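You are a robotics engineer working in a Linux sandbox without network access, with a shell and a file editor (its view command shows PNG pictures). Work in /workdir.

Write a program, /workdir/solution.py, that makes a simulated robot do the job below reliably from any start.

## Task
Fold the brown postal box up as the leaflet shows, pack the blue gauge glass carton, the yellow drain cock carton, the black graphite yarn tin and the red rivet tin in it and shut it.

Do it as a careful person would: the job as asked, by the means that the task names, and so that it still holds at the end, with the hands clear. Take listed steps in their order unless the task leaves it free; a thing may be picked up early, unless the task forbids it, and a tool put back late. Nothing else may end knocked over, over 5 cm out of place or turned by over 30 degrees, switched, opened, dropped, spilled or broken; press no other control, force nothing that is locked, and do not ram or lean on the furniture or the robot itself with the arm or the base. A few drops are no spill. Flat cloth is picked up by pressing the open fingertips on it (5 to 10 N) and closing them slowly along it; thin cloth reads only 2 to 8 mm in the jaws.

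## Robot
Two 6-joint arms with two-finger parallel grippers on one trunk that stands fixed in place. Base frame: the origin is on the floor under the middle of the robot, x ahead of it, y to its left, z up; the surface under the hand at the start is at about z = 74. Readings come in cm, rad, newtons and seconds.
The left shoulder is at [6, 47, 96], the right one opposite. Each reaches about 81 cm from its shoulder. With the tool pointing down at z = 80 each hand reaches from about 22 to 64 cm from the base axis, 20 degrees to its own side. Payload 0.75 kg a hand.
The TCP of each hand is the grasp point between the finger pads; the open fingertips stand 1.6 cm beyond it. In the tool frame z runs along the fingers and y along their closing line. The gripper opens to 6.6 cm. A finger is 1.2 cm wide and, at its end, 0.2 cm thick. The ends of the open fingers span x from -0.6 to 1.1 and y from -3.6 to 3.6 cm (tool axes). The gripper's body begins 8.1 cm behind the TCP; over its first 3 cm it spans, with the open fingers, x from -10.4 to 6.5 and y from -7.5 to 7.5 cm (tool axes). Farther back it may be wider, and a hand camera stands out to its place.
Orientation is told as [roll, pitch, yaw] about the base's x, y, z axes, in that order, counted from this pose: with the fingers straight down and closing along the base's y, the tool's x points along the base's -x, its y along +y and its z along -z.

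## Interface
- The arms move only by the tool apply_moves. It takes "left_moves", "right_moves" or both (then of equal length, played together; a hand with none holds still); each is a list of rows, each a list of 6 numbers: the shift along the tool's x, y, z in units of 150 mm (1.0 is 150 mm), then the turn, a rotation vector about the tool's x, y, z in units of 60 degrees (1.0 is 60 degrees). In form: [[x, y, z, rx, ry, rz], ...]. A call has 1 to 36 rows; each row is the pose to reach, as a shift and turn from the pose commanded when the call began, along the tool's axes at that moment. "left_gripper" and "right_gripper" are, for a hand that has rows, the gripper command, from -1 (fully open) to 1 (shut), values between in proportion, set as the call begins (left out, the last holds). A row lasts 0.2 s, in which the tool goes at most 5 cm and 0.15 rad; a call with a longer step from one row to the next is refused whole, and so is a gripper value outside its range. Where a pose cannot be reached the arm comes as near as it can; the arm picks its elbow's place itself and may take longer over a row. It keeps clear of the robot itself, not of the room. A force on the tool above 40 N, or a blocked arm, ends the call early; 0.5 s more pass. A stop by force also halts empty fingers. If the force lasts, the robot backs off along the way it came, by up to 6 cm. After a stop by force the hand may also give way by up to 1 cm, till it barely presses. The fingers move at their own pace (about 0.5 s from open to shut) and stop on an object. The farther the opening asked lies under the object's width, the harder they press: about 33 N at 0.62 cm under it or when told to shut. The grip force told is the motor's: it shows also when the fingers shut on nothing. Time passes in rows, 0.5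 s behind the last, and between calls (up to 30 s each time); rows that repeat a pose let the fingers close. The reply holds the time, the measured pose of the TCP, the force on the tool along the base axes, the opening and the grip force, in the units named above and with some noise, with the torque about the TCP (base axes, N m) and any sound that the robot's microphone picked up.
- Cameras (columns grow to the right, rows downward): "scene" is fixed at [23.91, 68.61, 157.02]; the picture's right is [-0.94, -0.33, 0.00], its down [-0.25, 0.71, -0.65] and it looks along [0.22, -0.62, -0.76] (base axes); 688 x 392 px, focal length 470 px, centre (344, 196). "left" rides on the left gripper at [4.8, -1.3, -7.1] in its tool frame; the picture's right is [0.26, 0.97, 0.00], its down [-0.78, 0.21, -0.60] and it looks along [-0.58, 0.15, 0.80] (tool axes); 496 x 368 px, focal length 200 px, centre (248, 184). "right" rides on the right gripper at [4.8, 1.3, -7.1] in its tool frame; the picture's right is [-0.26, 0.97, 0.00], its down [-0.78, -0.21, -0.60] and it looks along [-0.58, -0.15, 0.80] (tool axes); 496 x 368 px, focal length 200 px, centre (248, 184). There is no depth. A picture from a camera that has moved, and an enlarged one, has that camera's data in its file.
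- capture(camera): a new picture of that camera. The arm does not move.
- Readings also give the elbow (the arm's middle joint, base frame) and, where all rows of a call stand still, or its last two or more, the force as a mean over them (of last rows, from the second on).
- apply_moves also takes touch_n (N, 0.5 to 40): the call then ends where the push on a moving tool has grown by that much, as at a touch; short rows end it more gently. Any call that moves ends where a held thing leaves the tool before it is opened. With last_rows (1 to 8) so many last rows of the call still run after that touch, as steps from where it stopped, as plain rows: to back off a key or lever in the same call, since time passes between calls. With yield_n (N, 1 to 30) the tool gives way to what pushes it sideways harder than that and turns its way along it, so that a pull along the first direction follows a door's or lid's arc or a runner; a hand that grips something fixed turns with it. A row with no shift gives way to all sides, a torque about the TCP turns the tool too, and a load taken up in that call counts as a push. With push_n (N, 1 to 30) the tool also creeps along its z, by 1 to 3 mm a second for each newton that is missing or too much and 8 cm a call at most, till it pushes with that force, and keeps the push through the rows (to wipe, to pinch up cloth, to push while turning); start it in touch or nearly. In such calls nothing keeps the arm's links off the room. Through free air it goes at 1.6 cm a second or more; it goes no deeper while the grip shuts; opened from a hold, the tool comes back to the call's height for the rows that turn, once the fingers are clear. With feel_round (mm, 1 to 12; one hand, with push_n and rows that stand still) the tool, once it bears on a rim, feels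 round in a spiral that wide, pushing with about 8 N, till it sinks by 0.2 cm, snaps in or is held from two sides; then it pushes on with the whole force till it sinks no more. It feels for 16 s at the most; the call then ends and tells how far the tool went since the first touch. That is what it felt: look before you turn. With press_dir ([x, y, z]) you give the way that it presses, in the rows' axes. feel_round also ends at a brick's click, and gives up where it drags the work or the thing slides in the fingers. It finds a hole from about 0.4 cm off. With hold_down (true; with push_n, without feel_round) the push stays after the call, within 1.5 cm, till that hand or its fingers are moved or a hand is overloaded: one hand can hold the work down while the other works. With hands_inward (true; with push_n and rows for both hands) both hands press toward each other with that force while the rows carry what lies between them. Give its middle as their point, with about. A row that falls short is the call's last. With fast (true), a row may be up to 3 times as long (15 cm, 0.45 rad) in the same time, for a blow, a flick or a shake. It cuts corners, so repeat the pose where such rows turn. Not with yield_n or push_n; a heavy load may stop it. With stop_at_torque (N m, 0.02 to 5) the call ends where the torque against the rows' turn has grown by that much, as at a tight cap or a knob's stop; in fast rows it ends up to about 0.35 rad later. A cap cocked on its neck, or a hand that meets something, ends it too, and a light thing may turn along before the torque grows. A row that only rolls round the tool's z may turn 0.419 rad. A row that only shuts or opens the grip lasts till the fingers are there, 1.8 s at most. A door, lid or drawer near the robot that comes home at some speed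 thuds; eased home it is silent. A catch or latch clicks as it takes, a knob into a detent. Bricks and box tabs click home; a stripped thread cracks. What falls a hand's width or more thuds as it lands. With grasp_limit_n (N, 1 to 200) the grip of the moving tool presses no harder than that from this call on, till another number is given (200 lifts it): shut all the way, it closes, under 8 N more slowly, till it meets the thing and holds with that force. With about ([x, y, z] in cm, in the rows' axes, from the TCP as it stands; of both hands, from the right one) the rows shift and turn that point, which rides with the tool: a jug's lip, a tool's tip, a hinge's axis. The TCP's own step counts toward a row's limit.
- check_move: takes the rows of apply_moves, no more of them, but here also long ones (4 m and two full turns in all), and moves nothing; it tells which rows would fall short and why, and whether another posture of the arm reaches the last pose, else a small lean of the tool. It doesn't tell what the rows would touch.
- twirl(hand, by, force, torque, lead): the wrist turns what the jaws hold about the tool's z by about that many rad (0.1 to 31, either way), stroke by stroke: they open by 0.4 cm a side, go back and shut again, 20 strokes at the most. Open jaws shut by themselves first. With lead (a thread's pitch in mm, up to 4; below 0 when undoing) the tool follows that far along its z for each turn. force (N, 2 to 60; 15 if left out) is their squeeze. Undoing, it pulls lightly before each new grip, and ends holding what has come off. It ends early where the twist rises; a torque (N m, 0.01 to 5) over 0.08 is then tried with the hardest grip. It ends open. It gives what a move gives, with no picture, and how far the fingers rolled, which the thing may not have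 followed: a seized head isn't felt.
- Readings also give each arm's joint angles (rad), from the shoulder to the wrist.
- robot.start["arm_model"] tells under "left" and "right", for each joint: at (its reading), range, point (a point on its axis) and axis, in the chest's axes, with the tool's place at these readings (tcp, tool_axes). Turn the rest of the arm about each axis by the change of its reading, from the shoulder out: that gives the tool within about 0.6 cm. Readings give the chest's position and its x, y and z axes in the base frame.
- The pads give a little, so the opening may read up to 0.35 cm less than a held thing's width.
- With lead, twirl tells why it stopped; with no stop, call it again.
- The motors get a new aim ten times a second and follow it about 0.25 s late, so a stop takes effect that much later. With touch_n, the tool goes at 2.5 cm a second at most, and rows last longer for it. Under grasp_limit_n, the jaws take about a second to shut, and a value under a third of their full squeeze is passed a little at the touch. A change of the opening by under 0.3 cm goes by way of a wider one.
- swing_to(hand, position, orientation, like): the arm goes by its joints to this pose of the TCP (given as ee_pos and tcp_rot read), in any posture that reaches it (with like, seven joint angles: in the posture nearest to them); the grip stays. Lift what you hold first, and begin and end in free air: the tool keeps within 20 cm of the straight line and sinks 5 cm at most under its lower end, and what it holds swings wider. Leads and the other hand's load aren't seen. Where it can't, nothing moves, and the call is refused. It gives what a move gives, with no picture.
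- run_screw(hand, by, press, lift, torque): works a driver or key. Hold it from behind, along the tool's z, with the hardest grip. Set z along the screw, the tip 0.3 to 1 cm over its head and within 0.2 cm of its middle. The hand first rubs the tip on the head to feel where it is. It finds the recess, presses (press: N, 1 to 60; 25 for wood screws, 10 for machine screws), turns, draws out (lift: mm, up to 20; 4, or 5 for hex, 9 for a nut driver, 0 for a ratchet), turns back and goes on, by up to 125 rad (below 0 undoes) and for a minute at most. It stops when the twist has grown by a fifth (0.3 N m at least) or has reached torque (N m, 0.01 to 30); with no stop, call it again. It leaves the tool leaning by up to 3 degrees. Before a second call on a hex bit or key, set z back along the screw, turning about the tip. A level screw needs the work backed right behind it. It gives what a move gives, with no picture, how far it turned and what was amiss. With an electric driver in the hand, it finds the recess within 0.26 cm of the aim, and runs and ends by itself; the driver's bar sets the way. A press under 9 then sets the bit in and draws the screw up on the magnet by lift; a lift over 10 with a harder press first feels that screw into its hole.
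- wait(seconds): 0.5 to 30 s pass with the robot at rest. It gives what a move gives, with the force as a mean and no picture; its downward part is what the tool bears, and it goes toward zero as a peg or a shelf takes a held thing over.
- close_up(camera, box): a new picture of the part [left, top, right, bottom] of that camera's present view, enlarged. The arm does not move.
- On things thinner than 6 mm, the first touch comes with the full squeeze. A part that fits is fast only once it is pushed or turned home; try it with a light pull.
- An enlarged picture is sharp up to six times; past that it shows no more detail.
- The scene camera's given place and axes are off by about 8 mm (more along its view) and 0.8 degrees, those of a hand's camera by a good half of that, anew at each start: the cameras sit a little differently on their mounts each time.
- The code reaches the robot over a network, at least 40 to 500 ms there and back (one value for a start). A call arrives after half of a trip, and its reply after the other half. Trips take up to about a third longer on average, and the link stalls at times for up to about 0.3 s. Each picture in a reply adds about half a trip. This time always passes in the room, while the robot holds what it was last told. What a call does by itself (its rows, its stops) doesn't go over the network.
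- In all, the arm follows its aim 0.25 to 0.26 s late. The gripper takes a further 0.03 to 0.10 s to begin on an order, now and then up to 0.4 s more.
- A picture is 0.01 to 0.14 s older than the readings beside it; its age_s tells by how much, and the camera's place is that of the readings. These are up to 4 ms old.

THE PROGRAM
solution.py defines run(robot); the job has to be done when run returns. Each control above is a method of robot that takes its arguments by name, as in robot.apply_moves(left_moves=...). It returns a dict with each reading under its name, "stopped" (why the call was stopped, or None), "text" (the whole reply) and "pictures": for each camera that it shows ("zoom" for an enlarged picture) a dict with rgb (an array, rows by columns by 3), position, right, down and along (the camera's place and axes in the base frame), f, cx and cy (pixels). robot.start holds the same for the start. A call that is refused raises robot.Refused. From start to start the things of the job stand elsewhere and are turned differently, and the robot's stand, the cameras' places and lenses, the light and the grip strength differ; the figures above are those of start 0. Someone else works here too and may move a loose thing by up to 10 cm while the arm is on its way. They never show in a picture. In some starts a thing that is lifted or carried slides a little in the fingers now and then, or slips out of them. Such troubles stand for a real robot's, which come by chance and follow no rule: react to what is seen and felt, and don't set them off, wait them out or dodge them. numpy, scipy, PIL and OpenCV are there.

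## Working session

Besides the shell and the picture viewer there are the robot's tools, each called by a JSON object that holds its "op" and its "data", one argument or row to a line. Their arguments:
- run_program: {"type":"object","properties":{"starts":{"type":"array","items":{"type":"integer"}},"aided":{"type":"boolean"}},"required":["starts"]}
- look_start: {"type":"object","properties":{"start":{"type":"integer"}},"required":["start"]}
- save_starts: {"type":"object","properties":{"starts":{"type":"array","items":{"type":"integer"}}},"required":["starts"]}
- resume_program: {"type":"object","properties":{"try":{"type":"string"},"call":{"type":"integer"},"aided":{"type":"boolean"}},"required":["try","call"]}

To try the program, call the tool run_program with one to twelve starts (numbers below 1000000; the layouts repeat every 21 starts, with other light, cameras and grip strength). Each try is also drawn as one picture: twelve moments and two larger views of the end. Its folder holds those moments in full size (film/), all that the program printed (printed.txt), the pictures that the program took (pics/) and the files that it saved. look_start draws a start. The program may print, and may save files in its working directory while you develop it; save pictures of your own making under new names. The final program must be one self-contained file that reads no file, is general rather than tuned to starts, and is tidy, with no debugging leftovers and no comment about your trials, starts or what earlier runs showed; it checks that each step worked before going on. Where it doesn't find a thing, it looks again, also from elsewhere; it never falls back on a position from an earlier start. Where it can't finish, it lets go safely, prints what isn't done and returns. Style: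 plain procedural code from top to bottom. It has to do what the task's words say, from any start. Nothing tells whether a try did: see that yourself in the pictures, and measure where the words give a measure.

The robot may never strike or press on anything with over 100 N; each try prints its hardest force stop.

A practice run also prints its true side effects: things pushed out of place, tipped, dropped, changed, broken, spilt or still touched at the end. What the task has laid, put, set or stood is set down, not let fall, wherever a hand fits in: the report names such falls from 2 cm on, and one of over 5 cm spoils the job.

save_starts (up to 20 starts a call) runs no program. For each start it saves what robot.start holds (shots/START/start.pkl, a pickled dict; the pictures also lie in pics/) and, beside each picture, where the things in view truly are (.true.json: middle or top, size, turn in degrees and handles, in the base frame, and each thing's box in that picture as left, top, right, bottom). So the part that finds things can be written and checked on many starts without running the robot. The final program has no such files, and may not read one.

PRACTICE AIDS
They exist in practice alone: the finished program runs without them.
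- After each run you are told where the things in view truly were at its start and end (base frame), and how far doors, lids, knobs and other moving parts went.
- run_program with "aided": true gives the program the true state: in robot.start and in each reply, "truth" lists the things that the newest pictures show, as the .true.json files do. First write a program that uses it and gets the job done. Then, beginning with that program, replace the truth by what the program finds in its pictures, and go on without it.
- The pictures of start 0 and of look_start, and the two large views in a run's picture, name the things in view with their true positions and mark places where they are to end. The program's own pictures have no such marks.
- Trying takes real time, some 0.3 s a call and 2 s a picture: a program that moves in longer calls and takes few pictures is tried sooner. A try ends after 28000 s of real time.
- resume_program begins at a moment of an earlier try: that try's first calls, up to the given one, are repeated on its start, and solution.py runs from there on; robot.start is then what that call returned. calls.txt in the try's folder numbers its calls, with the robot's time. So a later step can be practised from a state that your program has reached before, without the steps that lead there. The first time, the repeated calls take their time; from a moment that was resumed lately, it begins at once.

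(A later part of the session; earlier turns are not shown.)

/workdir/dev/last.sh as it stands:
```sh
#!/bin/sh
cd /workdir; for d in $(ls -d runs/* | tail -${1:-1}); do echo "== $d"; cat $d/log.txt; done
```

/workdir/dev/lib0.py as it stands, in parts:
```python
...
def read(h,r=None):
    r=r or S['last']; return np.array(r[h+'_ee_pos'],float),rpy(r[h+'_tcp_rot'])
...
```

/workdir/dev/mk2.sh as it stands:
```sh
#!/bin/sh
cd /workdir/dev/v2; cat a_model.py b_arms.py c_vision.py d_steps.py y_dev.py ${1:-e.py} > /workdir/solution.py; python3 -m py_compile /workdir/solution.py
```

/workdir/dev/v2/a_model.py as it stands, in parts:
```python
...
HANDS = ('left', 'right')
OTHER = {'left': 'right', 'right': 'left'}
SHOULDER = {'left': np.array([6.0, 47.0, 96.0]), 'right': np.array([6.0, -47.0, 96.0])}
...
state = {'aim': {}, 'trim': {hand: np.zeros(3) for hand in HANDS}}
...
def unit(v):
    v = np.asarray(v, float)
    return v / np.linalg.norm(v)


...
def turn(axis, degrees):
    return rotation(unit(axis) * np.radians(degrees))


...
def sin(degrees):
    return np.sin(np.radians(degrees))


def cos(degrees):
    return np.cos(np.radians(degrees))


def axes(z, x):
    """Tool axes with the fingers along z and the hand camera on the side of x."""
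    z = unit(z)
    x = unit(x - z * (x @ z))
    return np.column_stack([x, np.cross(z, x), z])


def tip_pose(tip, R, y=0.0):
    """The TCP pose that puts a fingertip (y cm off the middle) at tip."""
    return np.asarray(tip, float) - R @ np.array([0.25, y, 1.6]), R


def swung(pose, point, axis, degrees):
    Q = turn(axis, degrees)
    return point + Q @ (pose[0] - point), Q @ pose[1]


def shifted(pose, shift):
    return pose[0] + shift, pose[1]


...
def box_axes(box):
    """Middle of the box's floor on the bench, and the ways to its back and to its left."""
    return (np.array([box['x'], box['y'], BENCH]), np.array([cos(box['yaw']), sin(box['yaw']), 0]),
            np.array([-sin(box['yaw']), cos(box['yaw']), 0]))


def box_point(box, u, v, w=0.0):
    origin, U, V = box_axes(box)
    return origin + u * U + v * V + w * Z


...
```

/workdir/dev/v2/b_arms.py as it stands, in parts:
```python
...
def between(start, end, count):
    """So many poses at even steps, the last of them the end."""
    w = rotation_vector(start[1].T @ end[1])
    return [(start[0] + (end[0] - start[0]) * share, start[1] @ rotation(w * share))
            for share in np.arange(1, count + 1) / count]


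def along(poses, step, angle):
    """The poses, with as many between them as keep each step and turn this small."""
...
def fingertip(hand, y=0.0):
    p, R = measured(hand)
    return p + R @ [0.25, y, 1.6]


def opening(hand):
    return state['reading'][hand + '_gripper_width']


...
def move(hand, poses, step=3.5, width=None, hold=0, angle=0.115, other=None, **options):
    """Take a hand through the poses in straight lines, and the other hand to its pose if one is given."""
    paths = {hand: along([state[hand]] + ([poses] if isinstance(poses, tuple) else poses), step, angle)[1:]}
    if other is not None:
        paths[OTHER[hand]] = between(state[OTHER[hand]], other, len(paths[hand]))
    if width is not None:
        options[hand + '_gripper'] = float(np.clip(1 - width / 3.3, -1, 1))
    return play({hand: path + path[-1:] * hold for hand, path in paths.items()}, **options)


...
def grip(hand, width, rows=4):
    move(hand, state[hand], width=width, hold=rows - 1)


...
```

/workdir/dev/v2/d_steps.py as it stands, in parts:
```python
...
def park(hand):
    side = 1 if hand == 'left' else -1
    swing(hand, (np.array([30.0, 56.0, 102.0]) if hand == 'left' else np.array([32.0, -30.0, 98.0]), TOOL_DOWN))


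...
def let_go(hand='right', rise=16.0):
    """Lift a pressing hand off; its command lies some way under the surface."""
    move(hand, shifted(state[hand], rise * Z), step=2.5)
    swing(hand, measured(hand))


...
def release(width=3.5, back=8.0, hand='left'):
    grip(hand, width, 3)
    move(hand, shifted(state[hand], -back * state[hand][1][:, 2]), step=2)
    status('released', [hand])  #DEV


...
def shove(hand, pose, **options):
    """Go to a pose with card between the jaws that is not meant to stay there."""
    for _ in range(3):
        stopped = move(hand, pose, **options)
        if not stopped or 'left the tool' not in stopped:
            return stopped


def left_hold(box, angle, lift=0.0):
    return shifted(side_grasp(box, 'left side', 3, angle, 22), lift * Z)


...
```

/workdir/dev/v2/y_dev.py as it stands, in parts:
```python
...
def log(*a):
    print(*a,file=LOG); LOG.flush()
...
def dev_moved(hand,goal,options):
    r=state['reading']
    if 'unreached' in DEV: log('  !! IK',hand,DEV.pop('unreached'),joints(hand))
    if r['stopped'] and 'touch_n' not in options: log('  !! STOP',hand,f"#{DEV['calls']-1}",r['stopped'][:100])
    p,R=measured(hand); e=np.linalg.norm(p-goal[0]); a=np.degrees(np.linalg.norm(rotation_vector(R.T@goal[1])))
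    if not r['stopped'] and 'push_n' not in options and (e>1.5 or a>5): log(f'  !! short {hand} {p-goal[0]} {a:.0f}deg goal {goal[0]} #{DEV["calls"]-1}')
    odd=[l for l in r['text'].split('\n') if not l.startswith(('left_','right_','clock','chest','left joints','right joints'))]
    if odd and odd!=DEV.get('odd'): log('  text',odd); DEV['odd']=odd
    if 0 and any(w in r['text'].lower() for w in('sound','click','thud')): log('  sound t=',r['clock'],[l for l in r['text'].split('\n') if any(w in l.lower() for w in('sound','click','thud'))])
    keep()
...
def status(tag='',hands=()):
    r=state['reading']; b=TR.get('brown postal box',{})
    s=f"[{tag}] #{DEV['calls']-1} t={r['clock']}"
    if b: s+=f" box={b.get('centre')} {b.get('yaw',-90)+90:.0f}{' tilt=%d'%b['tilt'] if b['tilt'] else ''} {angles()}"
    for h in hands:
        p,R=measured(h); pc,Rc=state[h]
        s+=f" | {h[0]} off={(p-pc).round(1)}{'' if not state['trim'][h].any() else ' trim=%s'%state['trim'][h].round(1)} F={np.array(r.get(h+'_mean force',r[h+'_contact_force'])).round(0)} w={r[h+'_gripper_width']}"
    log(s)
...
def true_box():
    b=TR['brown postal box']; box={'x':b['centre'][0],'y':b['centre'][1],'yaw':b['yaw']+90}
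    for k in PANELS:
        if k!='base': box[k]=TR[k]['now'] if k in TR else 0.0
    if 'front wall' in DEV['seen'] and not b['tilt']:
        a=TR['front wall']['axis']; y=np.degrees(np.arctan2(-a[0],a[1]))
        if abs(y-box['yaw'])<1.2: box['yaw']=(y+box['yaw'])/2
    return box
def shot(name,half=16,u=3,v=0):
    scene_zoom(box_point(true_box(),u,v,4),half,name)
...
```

View /workdir/runs/060_start10/rc.png

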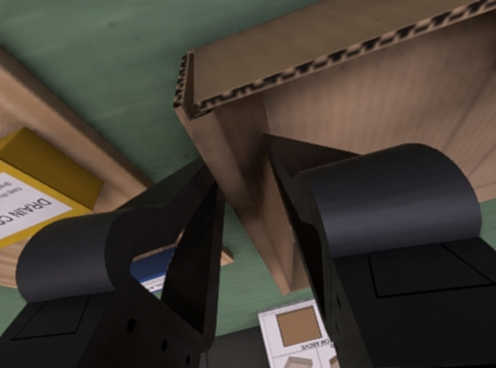

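View /workdir/runs/060_start10/squeezed.png

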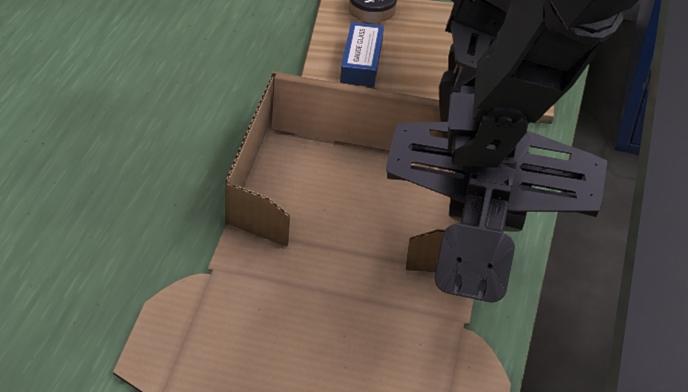

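```bash
cd /workdir; python3 -c "
import cv2,numpy as np
im=cv2.imread('runs/060_start10/squeezed.png')[60:200,220:460]
im=(255*(im/255.)**0.7).astype('uint8')
a=cv2.resize(im,None,fx=4,fy=4,interpolation=cv2.INTER_CUBIC)
cv2.imwrite('/tmp/m.png',a)
"; ls runs/001* runs/002* runs/003* | head -60; ls /tmp/*.png | head -50
```

```text
runs/002_start0:
calls.txt
film
film.png
pics
printed.txt
solution.py

runs/003_start0:
calls.txt
film
film.png
leaflet.png
pics
printed.txt
solution.py
/tmp/all0.png
/tmp/all1.png
/tmp/m.png
/tmp/r.pngls: cannot access 'runs/001*': No such file or directory
```

View /tmp/m.png

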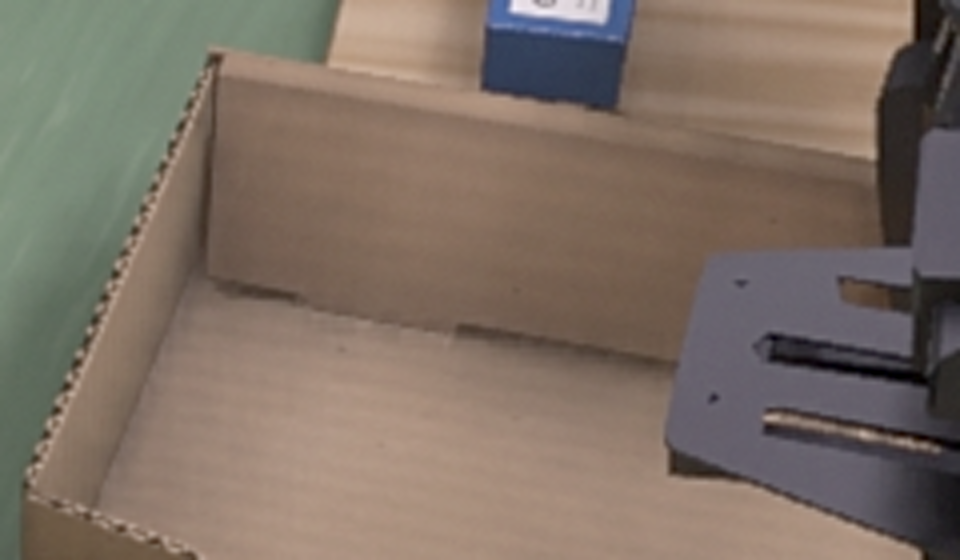

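```bash
cd /workdir/dev/v2; cat > e.py <<'EOF'
RESUME='/workdir/runs/058_start10'
def body():
    box=true_box(); _,U,V=box_axes(box)
    def pusher(tip, lean, width=0.0, slant=12):
        for l in np.arange(lean,40,1.0):
            z=unit(sin(l)*U-sin(slant)*V-cos(l)*cos(slant)*Z)
            if np.linalg.norm(tip-width/2*U-21.6*z-SHOULDER['right'])<57.3: break
        R = axes(z, V)
        return tip_pose(tip, R, np.sign(R[:, 1] @ U) * (width / 2 + 0.2))
    def at(u, w):
        return box_point(box, u, 5.5, w)
    for u, w, lean, width in ((-4.1, 2.4, 0, 4.6), (-4.7, 1.5, 0, 4.0), (-5.4, 1.0, 0, 4.0)):
        shove('right', pusher(at(u, w), lean, width), width=width, step=0.6, hold=1)
    shove('right', pusher(at(-7.1, 0.9), 0), width=0, hold=4)
    status('squeezed', HANDS)
    move('left', left_hold(box,90,0.8), hold=2)
    status('left up', HANDS)
    for dz in (1,2,3,4):
        move('right', pusher(at(-7.1, 0.9+dz), 0), other=left_hold(box,90,0.8+dz*0.7), hold=2)
        status(f'lift {dz}', HANDS)
    shot('lifted')
    move('right', pusher(at(-7.1, 1.2), 0), other=left_hold(box,90,0.3), hold=2, step=1)
    status('down', HANDS)
    release(3.5, 9,'right')
    park('right')
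    grip('left',3); let_go('left',9)
    shot('c'); status('end')
EOF
sh ../mk2.sh
```

```text
(no output)
```

{"op": "resume_program", "data": {
  "try": "058_start10",
  "call": 167,
  "aided": true
}}

```text
start 10: the program ran to its end; ended at 372 s after 19 calls; force stops 0; side effects: none; picture: runs/061_start10/film.png
truly, at the start (base frame, cm): brown postal box middle [42.6, 28.2, 74.1], turned -63.0 degrees; blue gauge glass carton middle [43.2, -1.3, 76.0], turned -82.0 degrees; brown postal box inside top [42.8, 28.2, 74.3], turned -63.0 degrees; yellow drain cock carton middle [31.6, -2.5, 76.0], turned -82.0 degrees; black graphite yarn tin middle [44.5, -10.4, 75.9], turned -82.0 degrees; red rivet tin middle [32.9, -11.6, 75.9], turned -82.0 degrees; order board middle [37.6, -5.9, 74.5], turned -82.0 degrees; brown postal box front wall middle [33.6, 23.6, 74.1], turned to -0.0 degrees (shut 90.0, open 0.0); brown postal box wall top middle [31.2, 22.3, 74.1], turned to -0.0 degrees (shut 90.0, open 0.0); brown postal box inner wall middle [28.8, 21.1, 74.1], turned to -0.0 degrees (shut 90.0, open 0.0); brown postal box right front ear middle [39.2, 12.3, 74.1], turned to -0.0 degrees (shut 90.0, open 0.0); brown postal box right side middle [48.3, 17.0, 74.1], turned to 0.0 degrees (shut 90.0, open 0.0); brown postal box left front ear middle [27.8, 34.7, 74.1], turned to -0.0 degrees (shut 90.0, open 0.0); brown postal box left side middle [36.9, 39.4, 74.1], turned to 0.0 degrees (shut 90.0, open 0.0); brown postal box back wall middle [51.6, 32.7, 74.1], turned to -0.0 degrees (shut 90.0, open 0.0); brown postal box right back ear middle [57.2, 21.5, 74.1], turned to 0.0 degrees (shut 90.0, open 0.0)
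truly, at the end (base frame, cm): brown postal box middle [38.5, 15.6, 74.1], turned 4.0 degrees; blue gauge glass carton middle [43.2, -1.3, 76.0], turned -82.0 degrees; brown postal box inside top [38.5, 15.8, 74.3], turned 4.0 degrees; yellow drain cock carton middle [31.6, -2.5, 76.0], turned -82.0 degrees; black graphite yarn tin middle [44.5, -10.4, 75.9], turned -82.0 degrees; red rivet tin middle [32.9, -11.6, 75.9], turned -82.0 degrees; brown postal box left back ear middle [29.9, 22.9, 77.1], turned to 78.9 degrees (shut 90.0, open 0.0); brown postal box left side middle [27.8, 15.0, 76.5], turned to 76.2 degrees (shut 90.0, open 0.0); brown postal box left front ear middle [31.1, 7.5, 77.2], turned to 83.9 degrees (shut 90.0, open 0.0); brown postal box back wall middle [37.9, 25.7, 74.2], turned to 0.1 degrees (shut 90.0, open 0.0); brown postal box inner wall middle [39.0, 7.3, 79.5], turned to 50.8 degrees (shut 90.0, open 0.0); brown postal box front wall middle [39.1, 6.5, 76.0], turned to 50.8 degrees (shut 90.0, open 0.0); brown postal box left lid wing middle [25.8, 34.8, 74.2], turned to 0.2 degrees (shut 90.0, open 0.0); brown postal box right back ear middle [45.9, 24.0, 76.9], turned to 77.6 degrees (shut 90.0, open 0.0); brown postal box lid middle [37.3, 35.2, 74.2], turned to -0.1 degrees (shut 90.0, open 0.0); brown postal box right side middle [49.0, 16.3, 76.5], turned to 81.2 degrees (shut 90.0, open 0.0)
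truly, parts that move: brown postal box front wall turns from 90 (shut) to 0 (open) degrees: -0 at the start, -0 to 90.5 on the way, 50.8 at the end; brown postal box wall top turns from 90 (shut) to 0 (open) degrees: -0 at the start, -0 to 98.6 on the way, 53.9 at the end; brown postal box inner wall turns from 90 (shut) to 0 (open) degrees: -0 at the start, -0 to 97.5 on the way, 50.8 at the end; brown postal box right front ear turns from 90 (shut) to 0 (open) degrees: -0 at the start, -0 to 89.6 on the way, 81.5 at the end; brown postal box right side turns from 90 (shut) to 0 (open) degrees: 0 at the start, 0 to 90.3 on the way, 81.2 at the end; brown postal box left front ear turns from 90 (shut) to 0 (open) degrees: -0 at the start, -0 to 90 on the way, 83.9 at the end; brown postal box left side turns from 90 (shut) to 0 (open) degrees: 0 at the start, 0 to 91 on the way, 76.2 at the end; brown postal box back wall turns from 90 (shut) to 0 (open) degrees: -0 at the start, -1 to 0.2 on the way, 0.1 at the end
```

```bash
sh /workdir/dev/last.sh | cut -c1-260
```

```text
== runs/061_start10
resumed 343.7 343.7
  !! STOP right #169 stopped in row 3 (right hand): the held thing left the tool; the commanded pose is now the measured 
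  text ['stopped in row 3 (right hand): the held thing left the tool; the commanded pose is now the measured one']
  !! short right [-0.7   1.19  0.95] 2deg goal [33.12  7.56 76.37] #171
[squeezed] #172 t=351.5 box=[38.4, 15.5, 74.1] 93 ls=91 rs=90 lfe=90 lbe=79 rbe=78 fw=89 wt=96 iw=63 | l off=[ 0.9 -0.2  0. ] F=[-4.  8. 21.] w=0.17 | r off=[-0.2  0.4  0.7] trim=[-0.5  0.4 -0.3] F=[2. 6. 3.] w=2.04
[left up] #173 t=352.9 box=[38.5, 15.7, 74.2] 94 ls=90 rs=90 lfe=90 lbe=79 rbe=78 fw=89 wt=93 iw=68 | l off=[ 0.2 -0.2 -0.8] F=[ 6. -3. -2.] w=0.16 | r off=[-0.2  0.5  0.8] trim=[-0.5  0.4 -0.3] F=[2. 5. 1.] w=1.98
[lift 1] #174 t=354.3 box=[38.2, 15.7, 74.9] 93 ls=90 rs=90 lfe=90 lbe=79 rbe=78 fw=89 wt=89 iw=73 | l off=[-0.  -0.  -0.7] F=[ 3. -3. -7.] w=0.16 | r off=[-0.4  0.6  0.5] trim=[-0.5  0.4 -0.3] F=[ 8. 18. -7.] w=1.93
[lift 2] #175 t=355.6 box=[38.2, 15.7, 75.6] 93 tilt=1 ls=90 rs=90 lfe=90 lbe=79 rbe=78 fw=89 wt=85 iw=79 | l off=[ 0.  -0.  -0.7] F=[ 2. -3. -7.] w=0.16 | r off=[-0.4  0.5  0.3] trim=[-0.5  0.4 -0.3] F=[ 5. 10. -9.] w=1.79
[lift 3] #176 t=357.0 box=[38.2, 15.7, 76.3] 93 tilt=2 ls=89 rs=90 lfe=90 lbe=79 rbe=78 fw=89 wt=80 iw=88 | l off=[-0.1  0.  -0.8] F=[ 2. -2. -6.] w=0.16 | r off=[-0.5  0.4  0.2] trim=[-0.5  0.4 -0.3] F=[ 3.  6. -9.] w=1.6
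[lift 4] #177 t=358.3 box=[38.3, 15.6, 77.1] 93 tilt=3 ls=89 rs=90 lfe=90 lbe=79 rbe=78 fw=89 wt=77 iw=92 | l off=[ 0.  -0.1 -0.7] F=[ 3. -2. -5.] w=0.16 | r off=[-0.3  0.3  0.1] trim=[-0.5  0.4 -0.3] F=[  2.   3. -10.] w=1.52
[down] #179 t=360.7 box=[38.5, 15.8, 74.1] 94 ls=89 rs=90 lfe=90 rfe=90 lbe=79 fw=89 wt=74 iw=98 | l off=[ 0.2 -0.1 -0.3] F=[-4.  7. 16.] w=0.16 | r off=[-0.1  0.3  0.5] trim=[-0.5  0.4 -0.3] F=[-2. -6.  4.] w=1.31
[released] #181 t=364.0 box=[38.5, 15.6, 74.1] 94 ls=89 lfe=87 rfe=82 lbe=79 rbe=78 fw=52 wt=56 iw=53 | r off=[-0.2  0.6  0.8] trim=[-0.5  0.4 -0.3] F=[ 8. 21. -3.] w=3.52
[end] #186 t=371.1 box=[38.5, 15.6, 74.1] 94 ls=76 lfe=84 lbe=79 rbe=78 fw=51 wt=54 iw=51
```

```bash
cd /workdir/dev/v2; cat > e.py <<'EOF'
RESUME='/workdir/runs/058_start10'
def body():
    box=true_box(); _,U,V=box_axes(box)
    def pusher(tip, lean, width=0.0, slant=12):
        for l in np.arange(lean,40,1.0):
            z=unit(sin(l)*U-sin(slant)*V-cos(l)*cos(slant)*Z)
            if np.linalg.norm(tip-width/2*U-21.6*z-SHOULDER['right'])<57.3: break
        R = axes(z, V)
        return tip_pose(tip, R, np.sign(R[:, 1] @ U) * (width / 2 + 0.2))
    def at(u, w):
        return box_point(box, u, 5.5, w)
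    def tips(): 
        w=opening('right')/2; o=box_point(box,0,0)
        return ' '.join('(%.1f %.1f)'%((fingertip('right',y)-o)@U,(fingertip('right',y)-o)@Z) for y in (-w,w))
    for u, w, lean, width in ((-3.0, 3.4, 0, 5.2), (-3.0, 1.5, 0, 5.2), (-3.0, 0.4, 0, 5.2)):
        shove('right', pusher(at(u, w), lean, width), width=width, step=0.6, hold=1)
        status(f'down {w} {tips()}', HANDS)
    for width in (4.0,3.0,2.0):
        shove('right', pusher(at(-7.9+width, 0.1), 0, width), width=width, step=0.6, hold=1)
        status(f'close {width} {tips()}', HANDS)
    shove('right', pusher(at(-7.2, 0.1), 0), width=0, hold=4)
    status(f'squeezed {tips()}', HANDS)
    for k in range(3):
        shove('right', pusher(at(-7.2, 0.6+0.5*k), 0), width=0, hold=4)
        status(f'more {tips()}', HANDS)
    shot('lifted')
    release(3.5, 9,'right')
    park('right')
    grip('left',3); let_go('left',9)
    shot('c'); status('end')
EOF
sh ../mk2.sh
```

```text
(no output)
```

{"op": "resume_program", "data": {
  "try": "058_start10",
  "call": 167,
  "aided": true
}}

```text
start 10: the program ran to its end; ended at 378 s after 22 calls; force stops 0; side effects: none; picture: runs/062_start10/film.png
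truly, at the start (base frame, cm): brown postal box middle [42.6, 28.2, 74.1], turned -63.0 degrees; blue gauge glass carton middle [43.2, -1.3, 76.0], turned -82.0 degrees; brown postal box inside top [42.8, 28.2, 74.3], turned -63.0 degrees; yellow drain cock carton middle [31.6, -2.5, 76.0], turned -82.0 degrees; black graphite yarn tin middle [44.5, -10.4, 75.9], turned -82.0 degrees; red rivet tin middle [32.9, -11.6, 75.9], turned -82.0 degrees; order board middle [37.6, -5.9, 74.5], turned -82.0 degrees; brown postal box front wall middle [33.6, 23.6, 74.1], turned to -0.0 degrees (shut 90.0, open 0.0); brown postal box wall top middle [31.2, 22.3, 74.1], turned to -0.0 degrees (shut 90.0, open 0.0); brown postal box inner wall middle [28.8, 21.1, 74.1], turned to -0.0 degrees (shut 90.0, open 0.0); brown postal box right front ear middle [39.2, 12.3, 74.1], turned to -0.0 degrees (shut 90.0, open 0.0); brown postal box right side middle [48.3, 17.0, 74.1], turned to 0.0 degrees (shut 90.0, open 0.0); brown postal box left front ear middle [27.8, 34.7, 74.1], turned to -0.0 degrees (shut 90.0, open 0.0); brown postal box left side middle [36.9, 39.4, 74.1], turned to 0.0 degrees (shut 90.0, open 0.0); brown postal box back wall middle [51.6, 32.7, 74.1], turned to -0.0 degrees (shut 90.0, open 0.0); brown postal box right back ear middle [57.2, 21.5, 74.1], turned to 0.0 degrees (shut 90.0, open 0.0)
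truly, at the end (base frame, cm): brown postal box middle [38.6, 15.6, 74.1], turned 4.0 degrees; blue gauge glass carton middle [43.2, -1.3, 76.0], turned -82.0 degrees; brown postal box inside top [38.6, 15.7, 74.3], turned 4.0 degrees; yellow drain cock carton middle [31.6, -2.5, 76.0], turned -82.0 degrees; black graphite yarn tin middle [44.5, -10.4, 75.9], turned -82.0 degrees; red rivet tin middle [32.9, -11.6, 75.9], turned -82.0 degrees; brown postal box left back ear middle [29.6, 22.9, 77.3], turned to 77.7 degrees (shut 90.0, open 0.0); brown postal box left side middle [27.6, 14.9, 76.4], turned to 70.1 degrees (shut 90.0, open 0.0); brown postal box left front ear middle [30.8, 7.2, 77.4], turned to 79.6 degrees (shut 90.0, open 0.0); brown postal box back wall middle [37.9, 25.6, 74.2], turned to 0.1 degrees (shut 90.0, open 0.0); brown postal box inner wall middle [39.2, 5.2, 80.9], turned to 12.9 degrees (shut 90.0, open 0.0); brown postal box left lid wing middle [25.8, 34.7, 74.2], turned to 0.3 degrees (shut 90.0, open 0.0); brown postal box front wall middle [39.1, 6.4, 76.0], turned to 51.3 degrees (shut 90.0, open 0.0); brown postal box wall top middle [39.2, 4.9, 78.3], turned to 33.7 degrees (shut 90.0, open 0.0); brown postal box right back ear middle [46.1, 24.0, 77.0], turned to 77.6 degrees (shut 90.0, open 0.0); brown postal box lid middle [37.3, 35.2, 74.2], turned to -0.2 degrees (shut 90.0, open 0.0)
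truly, parts that move: brown postal box front wall turns from 90 (shut) to 0 (open) degrees: -0 at the start, -0 to 90.5 on the way, 51.3 at the end; brown postal box wall top turns from 90 (shut) to 0 (open) degrees: -0 at the start, -0 to 98.5 on the way, 33.7 at the end; brown postal box inner wall turns from 90 (shut) to 0 (open) degrees: -0 at the start, -0 to 29.1 on the way, 12.9 at the end; brown postal box right front ear turns from 90 (shut) to 0 (open) degrees: -0 at the start, -0 to 87.2 on the way, 78.7 at the end; brown postal box right side turns from 90 (shut) to 0 (open) degrees: 0 at the start, 0 to 90.2 on the way, 78.9 at the end; brown postal box left front ear turns from 90 (shut) to 0 (open) degrees: -0 at the start, -0 to 90 on the way, 79.6 at the end; brown postal box left side turns from 90 (shut) to 0 (open) degrees: 0 at the start, 0 to 91 on the way, 70.1 at the end; brown postal box back wall turns from 90 (shut) to 0 (open) degrees: -0 at the start, -0 to 0.2 on the way, 0.1 at the end
```

```bash
sh /workdir/dev/last.sh | cut -c1-260
```

```text
== runs/062_start10
resumed 343.7 343.7
[down 3.4 (-7.8 2.3) (-2.7 3.4)] #168 t=345.0 box=[38.3, 15.5, 74.1] 93 ls=91 rs=90 lfe=90 lbe=79 rbe=78 fw=90 wt=97 iw=14 | l off=[ 0.8 -0.1  0.1] F=[-3.  9. 21.] w=0.17 | r off=[-0.3  0.5 -0. ] trim=[-0.5  0.4 -0.3] F=[ -8. -20.   6.] w=5.24
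[down 1.5 (-7.9 0.8) (-2.7 1.9)] #169 t=346.8 box=[38.3, 15.5, 74.1] 93 ls=91 rs=90 lfe=90 lbe=79 rbe=78 fw=90 wt=98 iw=23 | l off=[ 0.8 -0.1  0.1] F=[-2.  6. 16.] w=0.17 | r off=[-0.1  0.5  0.4] trim=[-0.5  0.4 -0.3] F=[ -3. -10.   9.] w=5.33
  !! STOP right #170 stopped in row 3 (right hand): the held thing left the tool; the commanded pose is now the measured 
  text ['stopped in row 3 (right hand): the held thing left the tool; the commanded pose is now the measured one']
  !! STOP right #171 stopped in row 3 (right hand): the held thing left the tool; the commanded pose is now the measured 
  !! STOP right #172 stopped in row 3 (right hand): the held thing left the tool; the commanded pose is now the measured 
[down 0.4 (-8.0 0.2) (-2.9 1.2)] #172 t=351.7 box=[38.4, 15.6, 74.2] 94 ls=91 rs=82 lfe=89 lbe=79 rbe=78 fw=72 wt=56 iw=14 | l off=[ 0.8 -0.1  0. ] F=[-3.  9. 21.] w=0.17 | r off=[0. 0. 0.] trim=[-0.5  0.4 -0.3] F=[-1. -3. -0.] w=5.23
  !! STOP right #173 stopped in row 3 (right hand): the held thing left the tool; the commanded pose is now the measured 
[close 4.0 (-7.9 0.2) (-3.9 0.9)] #174 t=354.8 box=[38.5, 15.8, 74.1] 95 ls=91 rs=81 lfe=89 lbe=79 rbe=78 fw=73 wt=44 iw=13 | l off=[ 0.9 -0.1  0. ] F=[-4.  8. 21.] w=0.19 | r off=[0.5 0.2 0.8] trim=[-0.5  0.4 -0.3] F=[ 8. 14.  2.] w=4.01
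  !! STOP right #175 stopped in row 2 (right hand): the held thing left the tool; the commanded pose is now the measured 
  text ['stopped in row 2 (right hand): the held thing left the tool; the commanded pose is now the measured one']
[close 3.0 (-8.0 0.3) (-4.8 0.8)] #176 t=358.2 box=[38.6, 15.9, 74.1] 95 ls=91 rs=80 lfe=89 lbe=79 rbe=78 fw=73 wt=43 iw=12 | l off=[ 0.9 -0.1  0. ] F=[-5.  8. 22.] w=0.19 | r off=[0.5 0.2 0.7] trim=[-0.5  0.4 -0.3] F=[-1. -2.  2.] w=3.29
[close 2.0 (-8.2 0.2) (-5.5 0.6)] #177 t=359.4 box=[38.5, 15.8, 74.2] 94 ls=91 rs=80 lfe=89 lbe=79 rbe=78 fw=71 wt=38 iw=18 | l off=[ 0.9 -0.1  0. ] F=[-4.  9. 21.] w=0.19 | r off=[0.3 0.3 0.5] trim=[-0.5  0.4 -0.3] F=[ 4.  7. -2.] w=2.8
[squeezed (-8.1 1.1) (-6.4 1.3)] #178 t=361.4 box=[38.5, 15.8, 74.1] 94 ls=91 rs=80 lfe=89 lbe=79 rbe=78 fw=75 wt=22 iw=16 | l off=[ 0.9 -0.1  0. ] F=[-3.  9. 20.] w=0.18 | r off=[0.4 0.1 1.1] trim=[-0.5  0.4 -0.3] F=[4. 4. 1.] w=1.73
[more (-8.1 1.4) (-7.1 1.5)] #179 t=363.8 box=[38.6, 15.8, 74.1] 94 ls=90 rs=80 lfe=89 lbe=79 rbe=78 fw=77 wt=15 iw=11 | l off=[ 0.9 -0.1  0. ] F=[-4.  9. 18.] w=0.19 | r off=[ 0.5 -0.1  0.9] trim=[-0.5  0.4 -0.3] F=[3. 1. 0.] w=0.95
[more (-8.1 1.4) (-7.1 1.5)] #180 t=365.6 box=[38.6, 15.8, 74.1] 94 ls=90 rs=80 lfe=89 lbe=79 rbe=78 fw=78 wt=14 iw=11 | l off=[ 0.9 -0.1  0. ] F=[-4.  9. 19.] w=0.19 | r off=[ 0.5 -0.2  0.4] trim=[-0.5  0.4 -0.3] F=[ 7. 11. -5.] w=0.93
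[more (-8.1 1.5) (-7.2 1.6)] #181 t=367.5 box=[38.6, 15.7, 74.2] 94 ls=90 rs=80 lfe=89 lbe=79 rbe=78 fw=80 wt=11 iw=11 | l off=[ 0.9 -0.1  0. ] F=[-3.  8. 18.] w=0.19 | r off=[ 0.4 -0.2 -0. ] trim=[-0.5  0.4 -0.3] F=[ 7. 11. -9.] w=0.87
[released] #184 t=371.3 box=[38.6, 15.6, 74.1] 94 ls=90 lfe=88 rfe=79 lbe=79 rbe=78 fw=51 wt=34 iw=13 | r off=[-0.4  0.4  0.6] trim=[-0.5  0.4 -0.3] F=[ 3.  6. -5.] w=3.54
[end] #189 t=377.7 box=[38.6, 15.6, 74.1] 94 ls=70 rs=79 lfe=80 lbe=78 rbe=78 fw=51 wt=34 iw=13
```

```bash
cd /workdir/dev/v2; cat > e.py <<'EOF'
RESUME='/workdir/runs/058_start10'
def body():
    box=true_box(); _,U,V=box_axes(box)
    pivot=box_point(box,-7.8,0)
    def pusher(tip, lean, width=0.0, slant=12):
        for l in np.arange(lean,40,1.0):
            z=unit(sin(l)*U-sin(slant)*V-cos(l)*cos(slant)*Z)
            if np.linalg.norm(tip-width/2*U-21.6*z-SHOULDER['right'])<57.3: break
        R = axes(z, V)
        return tip_pose(tip, R, np.sign(R[:, 1] @ U) * (width / 2 + 0.2))
    def at(u, w, tilt=0):
        return pivot+turn(V,-tilt)@(box_point(box, u, 5.5, w)-pivot)
    def lefty(tilt): return swung(left_hold(box,91,0.4),pivot,V,-tilt)
    def tips(tilt=0): 
        w=opening('right')/2; Q=turn(V,tilt)
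        return ' '.join('(%.1f %.1f)'%((Q@(fingertip('right',y)-pivot))@U-7.8,(Q@(fingertip('right',y)-pivot))@Z) for y in (-w,w))
    for u, w, width in ((-3.9, 2.4, 4.6), (-4.6, 1.2, 4.0)):
        shove('right', pusher(at(u, w), 0, width), width=width, step=0.6, hold=1)
        status(f'down {w} {tips()}', HANDS)
    for tilt,width in ((12,4.2),(24,4.5)):
        shove('right', pusher(at(-4.7, 1.0, tilt), 0, width), width=width, step=0.6, hold=1, other=lefty(tilt))
        status(f'tilt {tilt} {tips(tilt)}', HANDS)
    shot('tilted')
    for u,width in ((-5.7,3.2),(-7.2,0)):
        shove('right', pusher(at(u, 0.7, 24), 0, max(width,1.6)), width=width, step=0.6, hold=3)
        status(f'close {width} {tips(24)}', HANDS)
    for tilt in (24,18,12,6,0):
        shove('right', pusher(at(-7.2, 0.9, tilt), 0, 1.2), width=0, hold=2, other=lefty(tilt))
        status(f'untilt {tilt} {tips(tilt)}', HANDS)
    release(3.5, 9,'right')
    park('right')
    grip('left',3); let_go('left',9)
    shot('c'); status('end')
EOF
sh ../mk2.sh
```

```text
(no output)
```

{"op": "resume_program", "data": {
  "try": "058_start10",
  "call": 167,
  "aided": true
}}

```text
start 10: the program crashed; ended at 357 s after 10 calls; force stops 0; side effects: post box front is still touched; post box inner is still touched; post box left side is still touched; picture: runs/063_start10/film.png
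truly, at the start (base frame, cm): brown postal box middle [42.6, 28.2, 74.1], turned -63.0 degrees; blue gauge glass carton middle [43.2, -1.3, 76.0], turned -82.0 degrees; brown postal box inside top [42.8, 28.2, 74.3], turned -63.0 degrees; yellow drain cock carton middle [31.6, -2.5, 76.0], turned -82.0 degrees; black graphite yarn tin middle [44.5, -10.4, 75.9], turned -82.0 degrees; red rivet tin middle [32.9, -11.6, 75.9], turned -82.0 degrees; order board middle [37.6, -5.9, 74.5], turned -82.0 degrees; brown postal box front wall middle [33.6, 23.6, 74.1], turned to -0.0 degrees (shut 90.0, open 0.0); brown postal box wall top middle [31.2, 22.3, 74.1], turned to -0.0 degrees (shut 90.0, open 0.0); brown postal box inner wall middle [28.8, 21.1, 74.1], turned to -0.0 degrees (shut 90.0, open 0.0); brown postal box right front ear middle [39.2, 12.3, 74.1], turned to -0.0 degrees (shut 90.0, open 0.0); brown postal box right side middle [48.3, 17.0, 74.1], turned to 0.0 degrees (shut 90.0, open 0.0); brown postal box left front ear middle [27.8, 34.7, 74.1], turned to -0.0 degrees (shut 90.0, open 0.0); brown postal box left side middle [36.9, 39.4, 74.1], turned to 0.0 degrees (shut 90.0, open 0.0); brown postal box back wall middle [51.6, 32.7, 74.1], turned to -0.0 degrees (shut 90.0, open 0.0); brown postal box right back ear middle [57.2, 21.5, 74.1], turned to 0.0 degrees (shut 90.0, open 0.0)
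truly, at the end (base frame, cm): brown postal box middle [38.6, 15.0, 76.6], turned 5.0 degrees; blue gauge glass carton middle [43.2, -1.3, 76.0], turned -82.0 degrees; brown postal box inside top [38.6, 15.2, 76.7], turned 5.0 degrees; yellow drain cock carton middle [31.6, -2.5, 76.0], turned -82.0 degrees; black graphite yarn tin middle [44.5, -10.4, 75.9], turned -82.0 degrees; brown postal box left front ear middle [31.9, 6.8, 77.6], turned to 90.0 degrees (shut 90.0, open 0.0); brown postal box left side middle [28.5, 13.7, 79.3], turned to 88.8 degrees (shut 90.0, open 0.0); brown postal box left back ear middle [30.6, 21.6, 80.9], turned to 78.9 degrees (shut 90.0, open 0.0); brown postal box inner wall middle [39.2, 7.6, 77.7], turned to 111.1 degrees (shut 90.0, open 0.0); brown postal box front wall middle [39.2, 7.1, 77.3], turned to 90.5 degrees (shut 90.0, open 0.0); brown postal box wall top middle [39.3, 6.9, 79.8], turned to 69.0 degrees (shut 90.0, open 0.0); brown postal box back wall middle [37.9, 24.9, 78.6], turned to -1.9 degrees (shut 90.0, open 0.0); order board middle [37.6, -5.9, 74.5], turned -82.0 degrees; brown postal box left lid wing middle [25.7, 33.6, 80.7], turned to 0.2 degrees (shut 90.0, open 0.0); brown postal box right side middle [48.8, 15.3, 78.6], turned to 89.1 degrees (shut 90.0, open 0.0); brown postal box right back ear middle [45.7, 22.8, 80.4], turned to 77.4 degrees (shut 90.0, open 0.0)
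truly, parts that move: brown postal box front wall turns from 90 (shut) to 0 (open) degrees: -0 at the start, -0 to 90.5 on the way, 90.5 at the end; brown postal box wall top turns from 90 (shut) to 0 (open) degrees: -0 at the start, -0 to 98.4 on the way, 69 at the end; brown postal box inner wall turns from 90 (shut) to 0 (open) degrees: -0 at the start, -0 to 111.1 on the way, 111.1 at the end; brown postal box right front ear turns from 90 (shut) to 0 (open) degrees: -0 at the start, -0 to -0 on the way, -0 at the end; brown postal box right side turns from 90 (shut) to 0 (open) degrees: 0 at the start, 0 to 90.2 on the way, 89.1 at the end; brown postal box left front ear turns from 90 (shut) to 0 (open) degrees: -0 at the start, -0 to 90 on the way, 90 at the end; brown postal box left side turns from 90 (shut) to 0 (open) degrees: 0 at the start, 0 to 91 on the way, 88.8 at the end; brown postal box back wall turns from 90 (shut) to 0 (open) degrees: -0 at the start, -1.9 to 0.2 on the way, -1.9 at the end
Traceback (most recent call last):
  File "solution.py", line 1020, in run
    try: body()
         ~~~~^^
  File "solution.py", line 1058, in body
    shove('right', pusher(at(-7.2, 0.9, tilt), 0, 1.2), width=0, hold=2, other=lefty(tilt))
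    ~~~~~^^^^^^^^^^^^^^^^^^^^^^^^^^^^^^^^^^^^^^^^^^^^^^^^^^^^^^^^^^^^^^^^^^^^^^^^^^^^^^^^^^
  File "solution.py", line 877, in shove
    stopped = move(hand, pose, **options)
  File "solution.py", line 309, in move
    return play({hand: path + path[-1:] * hold for hand, path in paths.items()}, **options)
  File "solution.py", line 291, in play
    stopped = note(state['robot'].apply_moves(**options))
                   ~~~~~~~~~~~~~~~~~~~~~~~~~~^^^^^^^^^^^
Refused: row 1 steps farther than a row can; nothing moved
```

```bash
sh /workdir/dev/last.sh | cut -c1-260
```

```text
== runs/063_start10
resumed 343.7 343.7
[down 2.4 (-7.9 1.8) (-3.3 2.6)] #168 t=346.0 box=[38.3, 15.5, 74.1] 93 ls=91 rs=90 lfe=90 lbe=79 rbe=78 fw=90 wt=98 iw=24 | l off=[ 0.8 -0.1  0.1] F=[-2.  9. 20.] w=0.17 | r off=[-0.4  0.7  0.2] trim=[-0.5  0.4 -0.3] F=[ -7. -17.   6.] w=4.65
[down 1.2 (-8.0 1.1) (-4.0 1.8)] #169 t=347.9 box=[38.3, 15.6, 74.1] 93 ls=91 rs=90 lfe=90 lbe=79 rbe=78 fw=90 wt=98 iw=39 | l off=[ 0.8 -0.1  0.1] F=[-2.  7. 19.] w=0.17 | r off=[-0.3  0.8  0.5] trim=[-0.5  0.4 -0.3] F=[2. 2. 7.] w=4.06
[tilt 12 (-9.0 0.8) (-4.7 0.5)] #170 t=349.2 box=[38.2, 15.7, 75.1] 93 tilt=7 ls=91 rs=90 lfe=90 lbe=79 rbe=78 fw=90 wt=98 iw=58 bw=-2 | l off=[-0.   0.6 -1.2] F=[  0.   3. -12.] w=0.16 | r off=[-0.3  0.2 -0.5] trim=[-0.5  0.4 -0.3] F=[ 6. 12. -4.] w=4.25
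[tilt 24 (-9.0 2.2) (-4.5 0.8)] #171 t=350.6 box=[38.6, 14.4, 76.9] 92 tilt=16 ls=90 rs=90 lfe=90 lbe=79 rbe=78 fw=88 wt=92 iw=50 bw=-2 | l off=[ 0.3  0.5 -0.9] F=[-5. 12.  0.] w=0.23 | r off=[-0.2  0.3 -0.1] trim=[-0.5  0.4 -0.3] F=[ 8. 16. -5.] w=4.73
[close 3.2 (-8.5 2.2) (-5.4 1.2)] #173 t=353.1 box=[38.4, 14.4, 76.8] 92 tilt=14 ls=90 rs=90 lfe=90 lbe=79 rbe=78 fw=89 wt=94 iw=64 bw=-2 | l off=[ 0.2  0.5 -0.9] F=[-4. 10. -0.] w=0.19 | r off=[-0.1  0.3  0.5] trim=[-0.5  0.4 -0.3] F=[ -5. -16.   4.] w=3.23
  text ['right hand out of reach, approached as far as the arm can: row 1 (row 1: the arm would meet the other arm; short by 0.5 cm and 0.017 rad)']
[close 0 (-7.8 2.0) (-6.9 1.7)] #174 t=354.5 box=[38.6, 15.0, 76.6] 95 tilt=13 ls=89 rs=89 lfe=90 lbe=79 rbe=77 fw=90 wt=69 iw=111 bw=-2 | l off=[ 0.3  0.8 -1.1] F=[-2.  8. -1.] w=0.18 | r off=[0. 0. 0.] trim=[-0.5  0.4 -0.3] F=[ -3. -12.   6.] w=0.92
  text ['right hand out of reach, approached as far as the arm can: row 1 (row 1: the arm would meet the other arm; short by 1.1 cm and 0.017 rad)']
[untilt 24 (-7.8 1.9) (-6.9 1.6)] #175 t=355.5 box=[38.6, 15.0, 76.6] 95 tilt=13 ls=89 rs=89 lfe=90 lbe=79 rbe=77 fw=90 wt=69 iw=111 bw=-2 | l off=[0. 0. 0.] F=[-3.  8. -0.] w=0.18 | r off=[0. 0. 0.] trim=[-0.5  0.4 -0.3] F=[ -3. -10.   5.] w=0.92
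  text ['left hand out of reach, approached as far as the arm can: row 1 (row 1: the arm would meet the other arm; short by 1.0 cm and 0.14 rad)', 'right hand out of reach, approached as far as the arm can: row 1 (row 1: the arm would meet the other arm; short
  !! short left [ 0.33 -0.01 -0.12] 7deg goal [28.1  17.19 81.15] #176
[untilt 18 (-8.0 1.9) (-7.1 1.7)] #176 t=356.5 box=[38.6, 15.0, 76.6] 95 tilt=13 ls=89 rs=89 lfe=90 lbe=79 rbe=77 fw=90 wt=69 iw=111 bw=-2 | l off=[0. 0. 0.] F=[-2.  9. -1.] w=0.18 | r off=[0. 0. 0.] trim=[-0.5  0.4 -0.3] F=[ -3. -10.   5.] w=0.92
```

```bash
cd /workdir/dev/v2; python3 - <<'EOF'
s=open('b_arms.py').read()
old=s[s.index("    paths = {hand: along([state[hand]] + ([poses]"):s.index("    if width is not None:")]
new='''    paths = {hand: along([state[hand]] + ([poses] if isinstance(poses, tuple) else poses), step, angle)[1:]}
    if other is not None:
        count = max(len(paths[hand]), len(along([state[OTHER[hand]], other], step, angle)) - 1)
        paths = {hand: between(state[hand], poses, count), OTHER[hand]: between(state[OTHER[hand]], other, count)}
'''
s=s.replace(old,new); open('b_arms.py','w').write(s)
EOF
tail -5 /workdir/runs/063_start10/calls.txt | cut -c1-300; grep -il click /workdir/runs/063_start10/*.txt
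cat > e.py <<'EOF'
RESUME='/workdir/runs/063_start10'
def body():
    log(state['reading']['text']); log([k for k in state['reading']])
    box={**true_box(),'x':38.4,'y':15.5,'yaw':93.5}; _,U,V=box_axes(box)
    move('left', left_hold(box,90,0.2), step=1, other=shifted(state['right'],-0.8*Z), hold=2)
    status('untilted',HANDS); log(state['reading']['text'])
    release(3.5, 9,'right')
    park('right')
    grip('left',3); let_go('left',9)
    shot('c'); status('end')
EOF
sh ../mk2.sh
```

```text
172 350.8 s close_up
173 353.1 s apply_moves
174 354.5 s apply_moves
175 355.5 s apply_moves
176 356.5 s apply_moves
```

{"op": "resume_program", "data": {
  "try": "063_start10",
  "call": 174,
  "aided": true
}}

```text
start 10: the program ran to its end; ended at 368 s after 8 calls; force stops 0; side effects: none; picture: runs/064_start10/film.png
truly, at the start (base frame, cm): brown postal box middle [42.6, 28.2, 74.1], turned -63.0 degrees; blue gauge glass carton middle [43.2, -1.3, 76.0], turned -82.0 degrees; brown postal box inside top [42.8, 28.2, 74.3], turned -63.0 degrees; yellow drain cock carton middle [31.6, -2.5, 76.0], turned -82.0 degrees; black graphite yarn tin middle [44.5, -10.4, 75.9], turned -82.0 degrees; red rivet tin middle [32.9, -11.6, 75.9], turned -82.0 degrees; order board middle [37.6, -5.9, 74.5], turned -82.0 degrees; brown postal box front wall middle [33.6, 23.6, 74.1], turned to -0.0 degrees (shut 90.0, open 0.0); brown postal box wall top middle [31.2, 22.3, 74.1], turned to -0.0 degrees (shut 90.0, open 0.0); brown postal box inner wall middle [28.8, 21.1, 74.1], turned to -0.0 degrees (shut 90.0, open 0.0); brown postal box right front ear middle [39.2, 12.3, 74.1], turned to -0.0 degrees (shut 90.0, open 0.0); brown postal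 box right side middle [48.3, 17.0, 74.1], turned to 0.0 degrees (shut 90.0, open 0.0); brown postal box left front ear middle [27.8, 34.7, 74.1], turned to -0.0 degrees (shut 90.0, open 0.0); brown postal box left side middle [36.9, 39.4, 74.1], turned to 0.0 degrees (shut 90.0, open 0.0); brown postal box back wall middle [51.6, 32.7, 74.1], turned to -0.0 degrees (shut 90.0, open 0.0); brown postal box right back ear middle [57.2, 21.5, 74.1], turned to 0.0 degrees (shut 90.0, open 0.0)
truly, at the end (base frame, cm): brown postal box middle [38.3, 15.2, 74.1], turned 3.0 degrees; blue gauge glass carton middle [43.2, -1.3, 76.0], turned -82.0 degrees; brown postal box inside top [38.3, 15.3, 74.3], turned 3.0 degrees; yellow drain cock carton middle [31.6, -2.5, 76.0], turned -82.0 degrees; black graphite yarn tin middle [44.5, -10.4, 75.9], turned -82.0 degrees; red rivet tin middle [32.9, -11.6, 75.9], turned -82.0 degrees; brown postal box left back ear middle [30.0, 22.6, 76.9], turned to 78.9 degrees (shut 90.0, open 0.0); brown postal box left side middle [27.8, 14.6, 76.5], turned to 80.9 degrees (shut 90.0, open 0.0); brown postal box left front ear middle [31.1, 7.2, 77.0], turned to 84.9 degrees (shut 90.0, open 0.0); brown postal box back wall middle [37.8, 25.2, 74.2], turned to 0.1 degrees (shut 90.0, open 0.0); brown postal box inner wall middle [38.8, 6.9, 79.3], turned to 57.6 degrees (shut 90.0, open 0.0); brown postal box front wall middle [38.8, 6.0, 76.0], turned to 51.2 degrees (shut 90.0, open 0.0); brown postal box left lid wing middle [25.8, 34.5, 74.2], turned to 0.2 degrees (shut 90.0, open 0.0); brown postal box right back ear middle [45.8, 23.5, 76.9], turned to 77.4 degrees (shut 90.0, open 0.0); brown postal box lid middle [37.3, 34.8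, 74.2], turned to -0.1 degrees (shut 90.0, open 0.0); brown postal box right side middle [48.8, 15.7, 76.5], turned to 82.3 degrees (shut 90.0, open 0.0)
truly, parts that move: brown postal box front wall turns from 90 (shut) to 0 (open) degrees: -0 at the start, -0 to 90.5 on the way, 51.2 at the end; brown postal box wall top turns from 90 (shut) to 0 (open) degrees: -0 at the start, -0 to 98.4 on the way, 52.2 at the end; brown postal box inner wall turns from 90 (shut) to 0 (open) degrees: -0 at the start, -0 to 111.6 on the way, 57.6 at the end; brown postal box right front ear turns from 90 (shut) to 0 (open) degrees: -0 at the start, -0 to -0 on the way, -0 at the end; brown postal box right side turns from 90 (shut) to 0 (open) degrees: 0 at the start, 0 to 90.2 on the way, 82.3 at the end; brown postal box left front ear turns from 90 (shut) to 0 (open) degrees: -0 at the start, -0 to 90 on the way, 84.9 at the end; brown postal box left side turns from 90 (shut) to 0 (open) degrees: 0 at the start, 0 to 91 on the way, 80.9 at the end; brown postal box back wall turns from 90 (shut) to 0 (open) degrees: -0 at the start, -1.9 to 0.2 on the way, 0.1 at the end
```

```bash
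sh /workdir/dev/last.sh | cut -c1-300 | grep -v "^left_\|^right_\|^chest"
```

```text
== runs/064_start10
resumed 354.5 354.5
clock: 354.5
right hand out of reach, approached as far as the arm can: row 1 (row 1: the arm would meet the other arm; short by 0.5 cm and 0.017 rad)
right joints allow a turn about the tool's z of: [1.745, -1.222]
['stopped', 'text', 'clock', 'left_ee_pos', 'left_tcp_rot', 'left_contact_force', 'left_torque', 'left_gripper_width', 'left_grip_force', 'left_joint angles', 'left_elbow', 'right_ee_pos', 'right_tcp_rot', 'right_contact_force', 'right_torque', 'right_gripper_width', 'right_grip_force', 'right_joint
[untilted] #175 t=356.9 box=[38.3, 15.2, 74.1] 93 ls=88 rs=89 lfe=90 lbe=79 rbe=77 fw=90 wt=68 iw=112 | l off=[-0.  -0.3 -0.2] F=[-3.  8. 20.] w=0.16 | r off=[-0.5  0.4 -0.2] trim=[-0.5  0.4 -0.3] F=[ -7. -21.   6.] w=0.89
clock: 356.9
left joints allow a turn about the tool's z of: [4.538, -0.873]
right joints allow a turn about the tool's z of: [1.745, -4.189]
  !! short right [-1.22  1.12  0.03] 1deg goal [33.54  7.1  76.65] #176
  !! short right [-1.36  1.27 -0.09] 1deg goal [31.67  6.22 85.41] #177
[released] #177 t=360.2 box=[38.3, 15.2, 74.1] 93 ls=89 lfe=86 lbe=79 rbe=77 fw=52 wt=54 iw=59 | r off=[-1.4  1.3 -0.1] trim=[-0.5  0.4 -0.3] F=[ 9. 21. -4.] w=3.44
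[end] #182 t=367.5 box=[38.3, 15.2, 74.1] 93 ls=81 rs=82 lfe=85 lbe=79 rbe=77 fw=51 wt=52 iw=58
```

```bash
cd /workdir/dev/v2; cat > e.py <<'EOF'
RESUME='/workdir/runs/064_start10'
def body():
    box={**true_box(),'x':38.3,'y':15.2,'yaw':93.}; _,U,V=box_axes(box)
    shot('home',11,-3)
    for f in (22,15,10,7):
        move('right', state['right'], width=0, hold=5, grasp_limit_n=f)
        status(f'grip {f} {state["reading"]["right_grip_force"]}',['right'])
    move('right', state['right'], width=0, hold=5, grasp_limit_n=200)
    status(f'grip',['right'])
    release(3.5, 9,'right')
    park('right')
    grip('left',3); let_go('left',9)
    shot('c'); status('end')
EOF
sed -i "s/'left joints','right joints'))\]/'left joints','right joints'))]/" y_dev.py; sh ../mk2.sh
```

```text
(no output)
```

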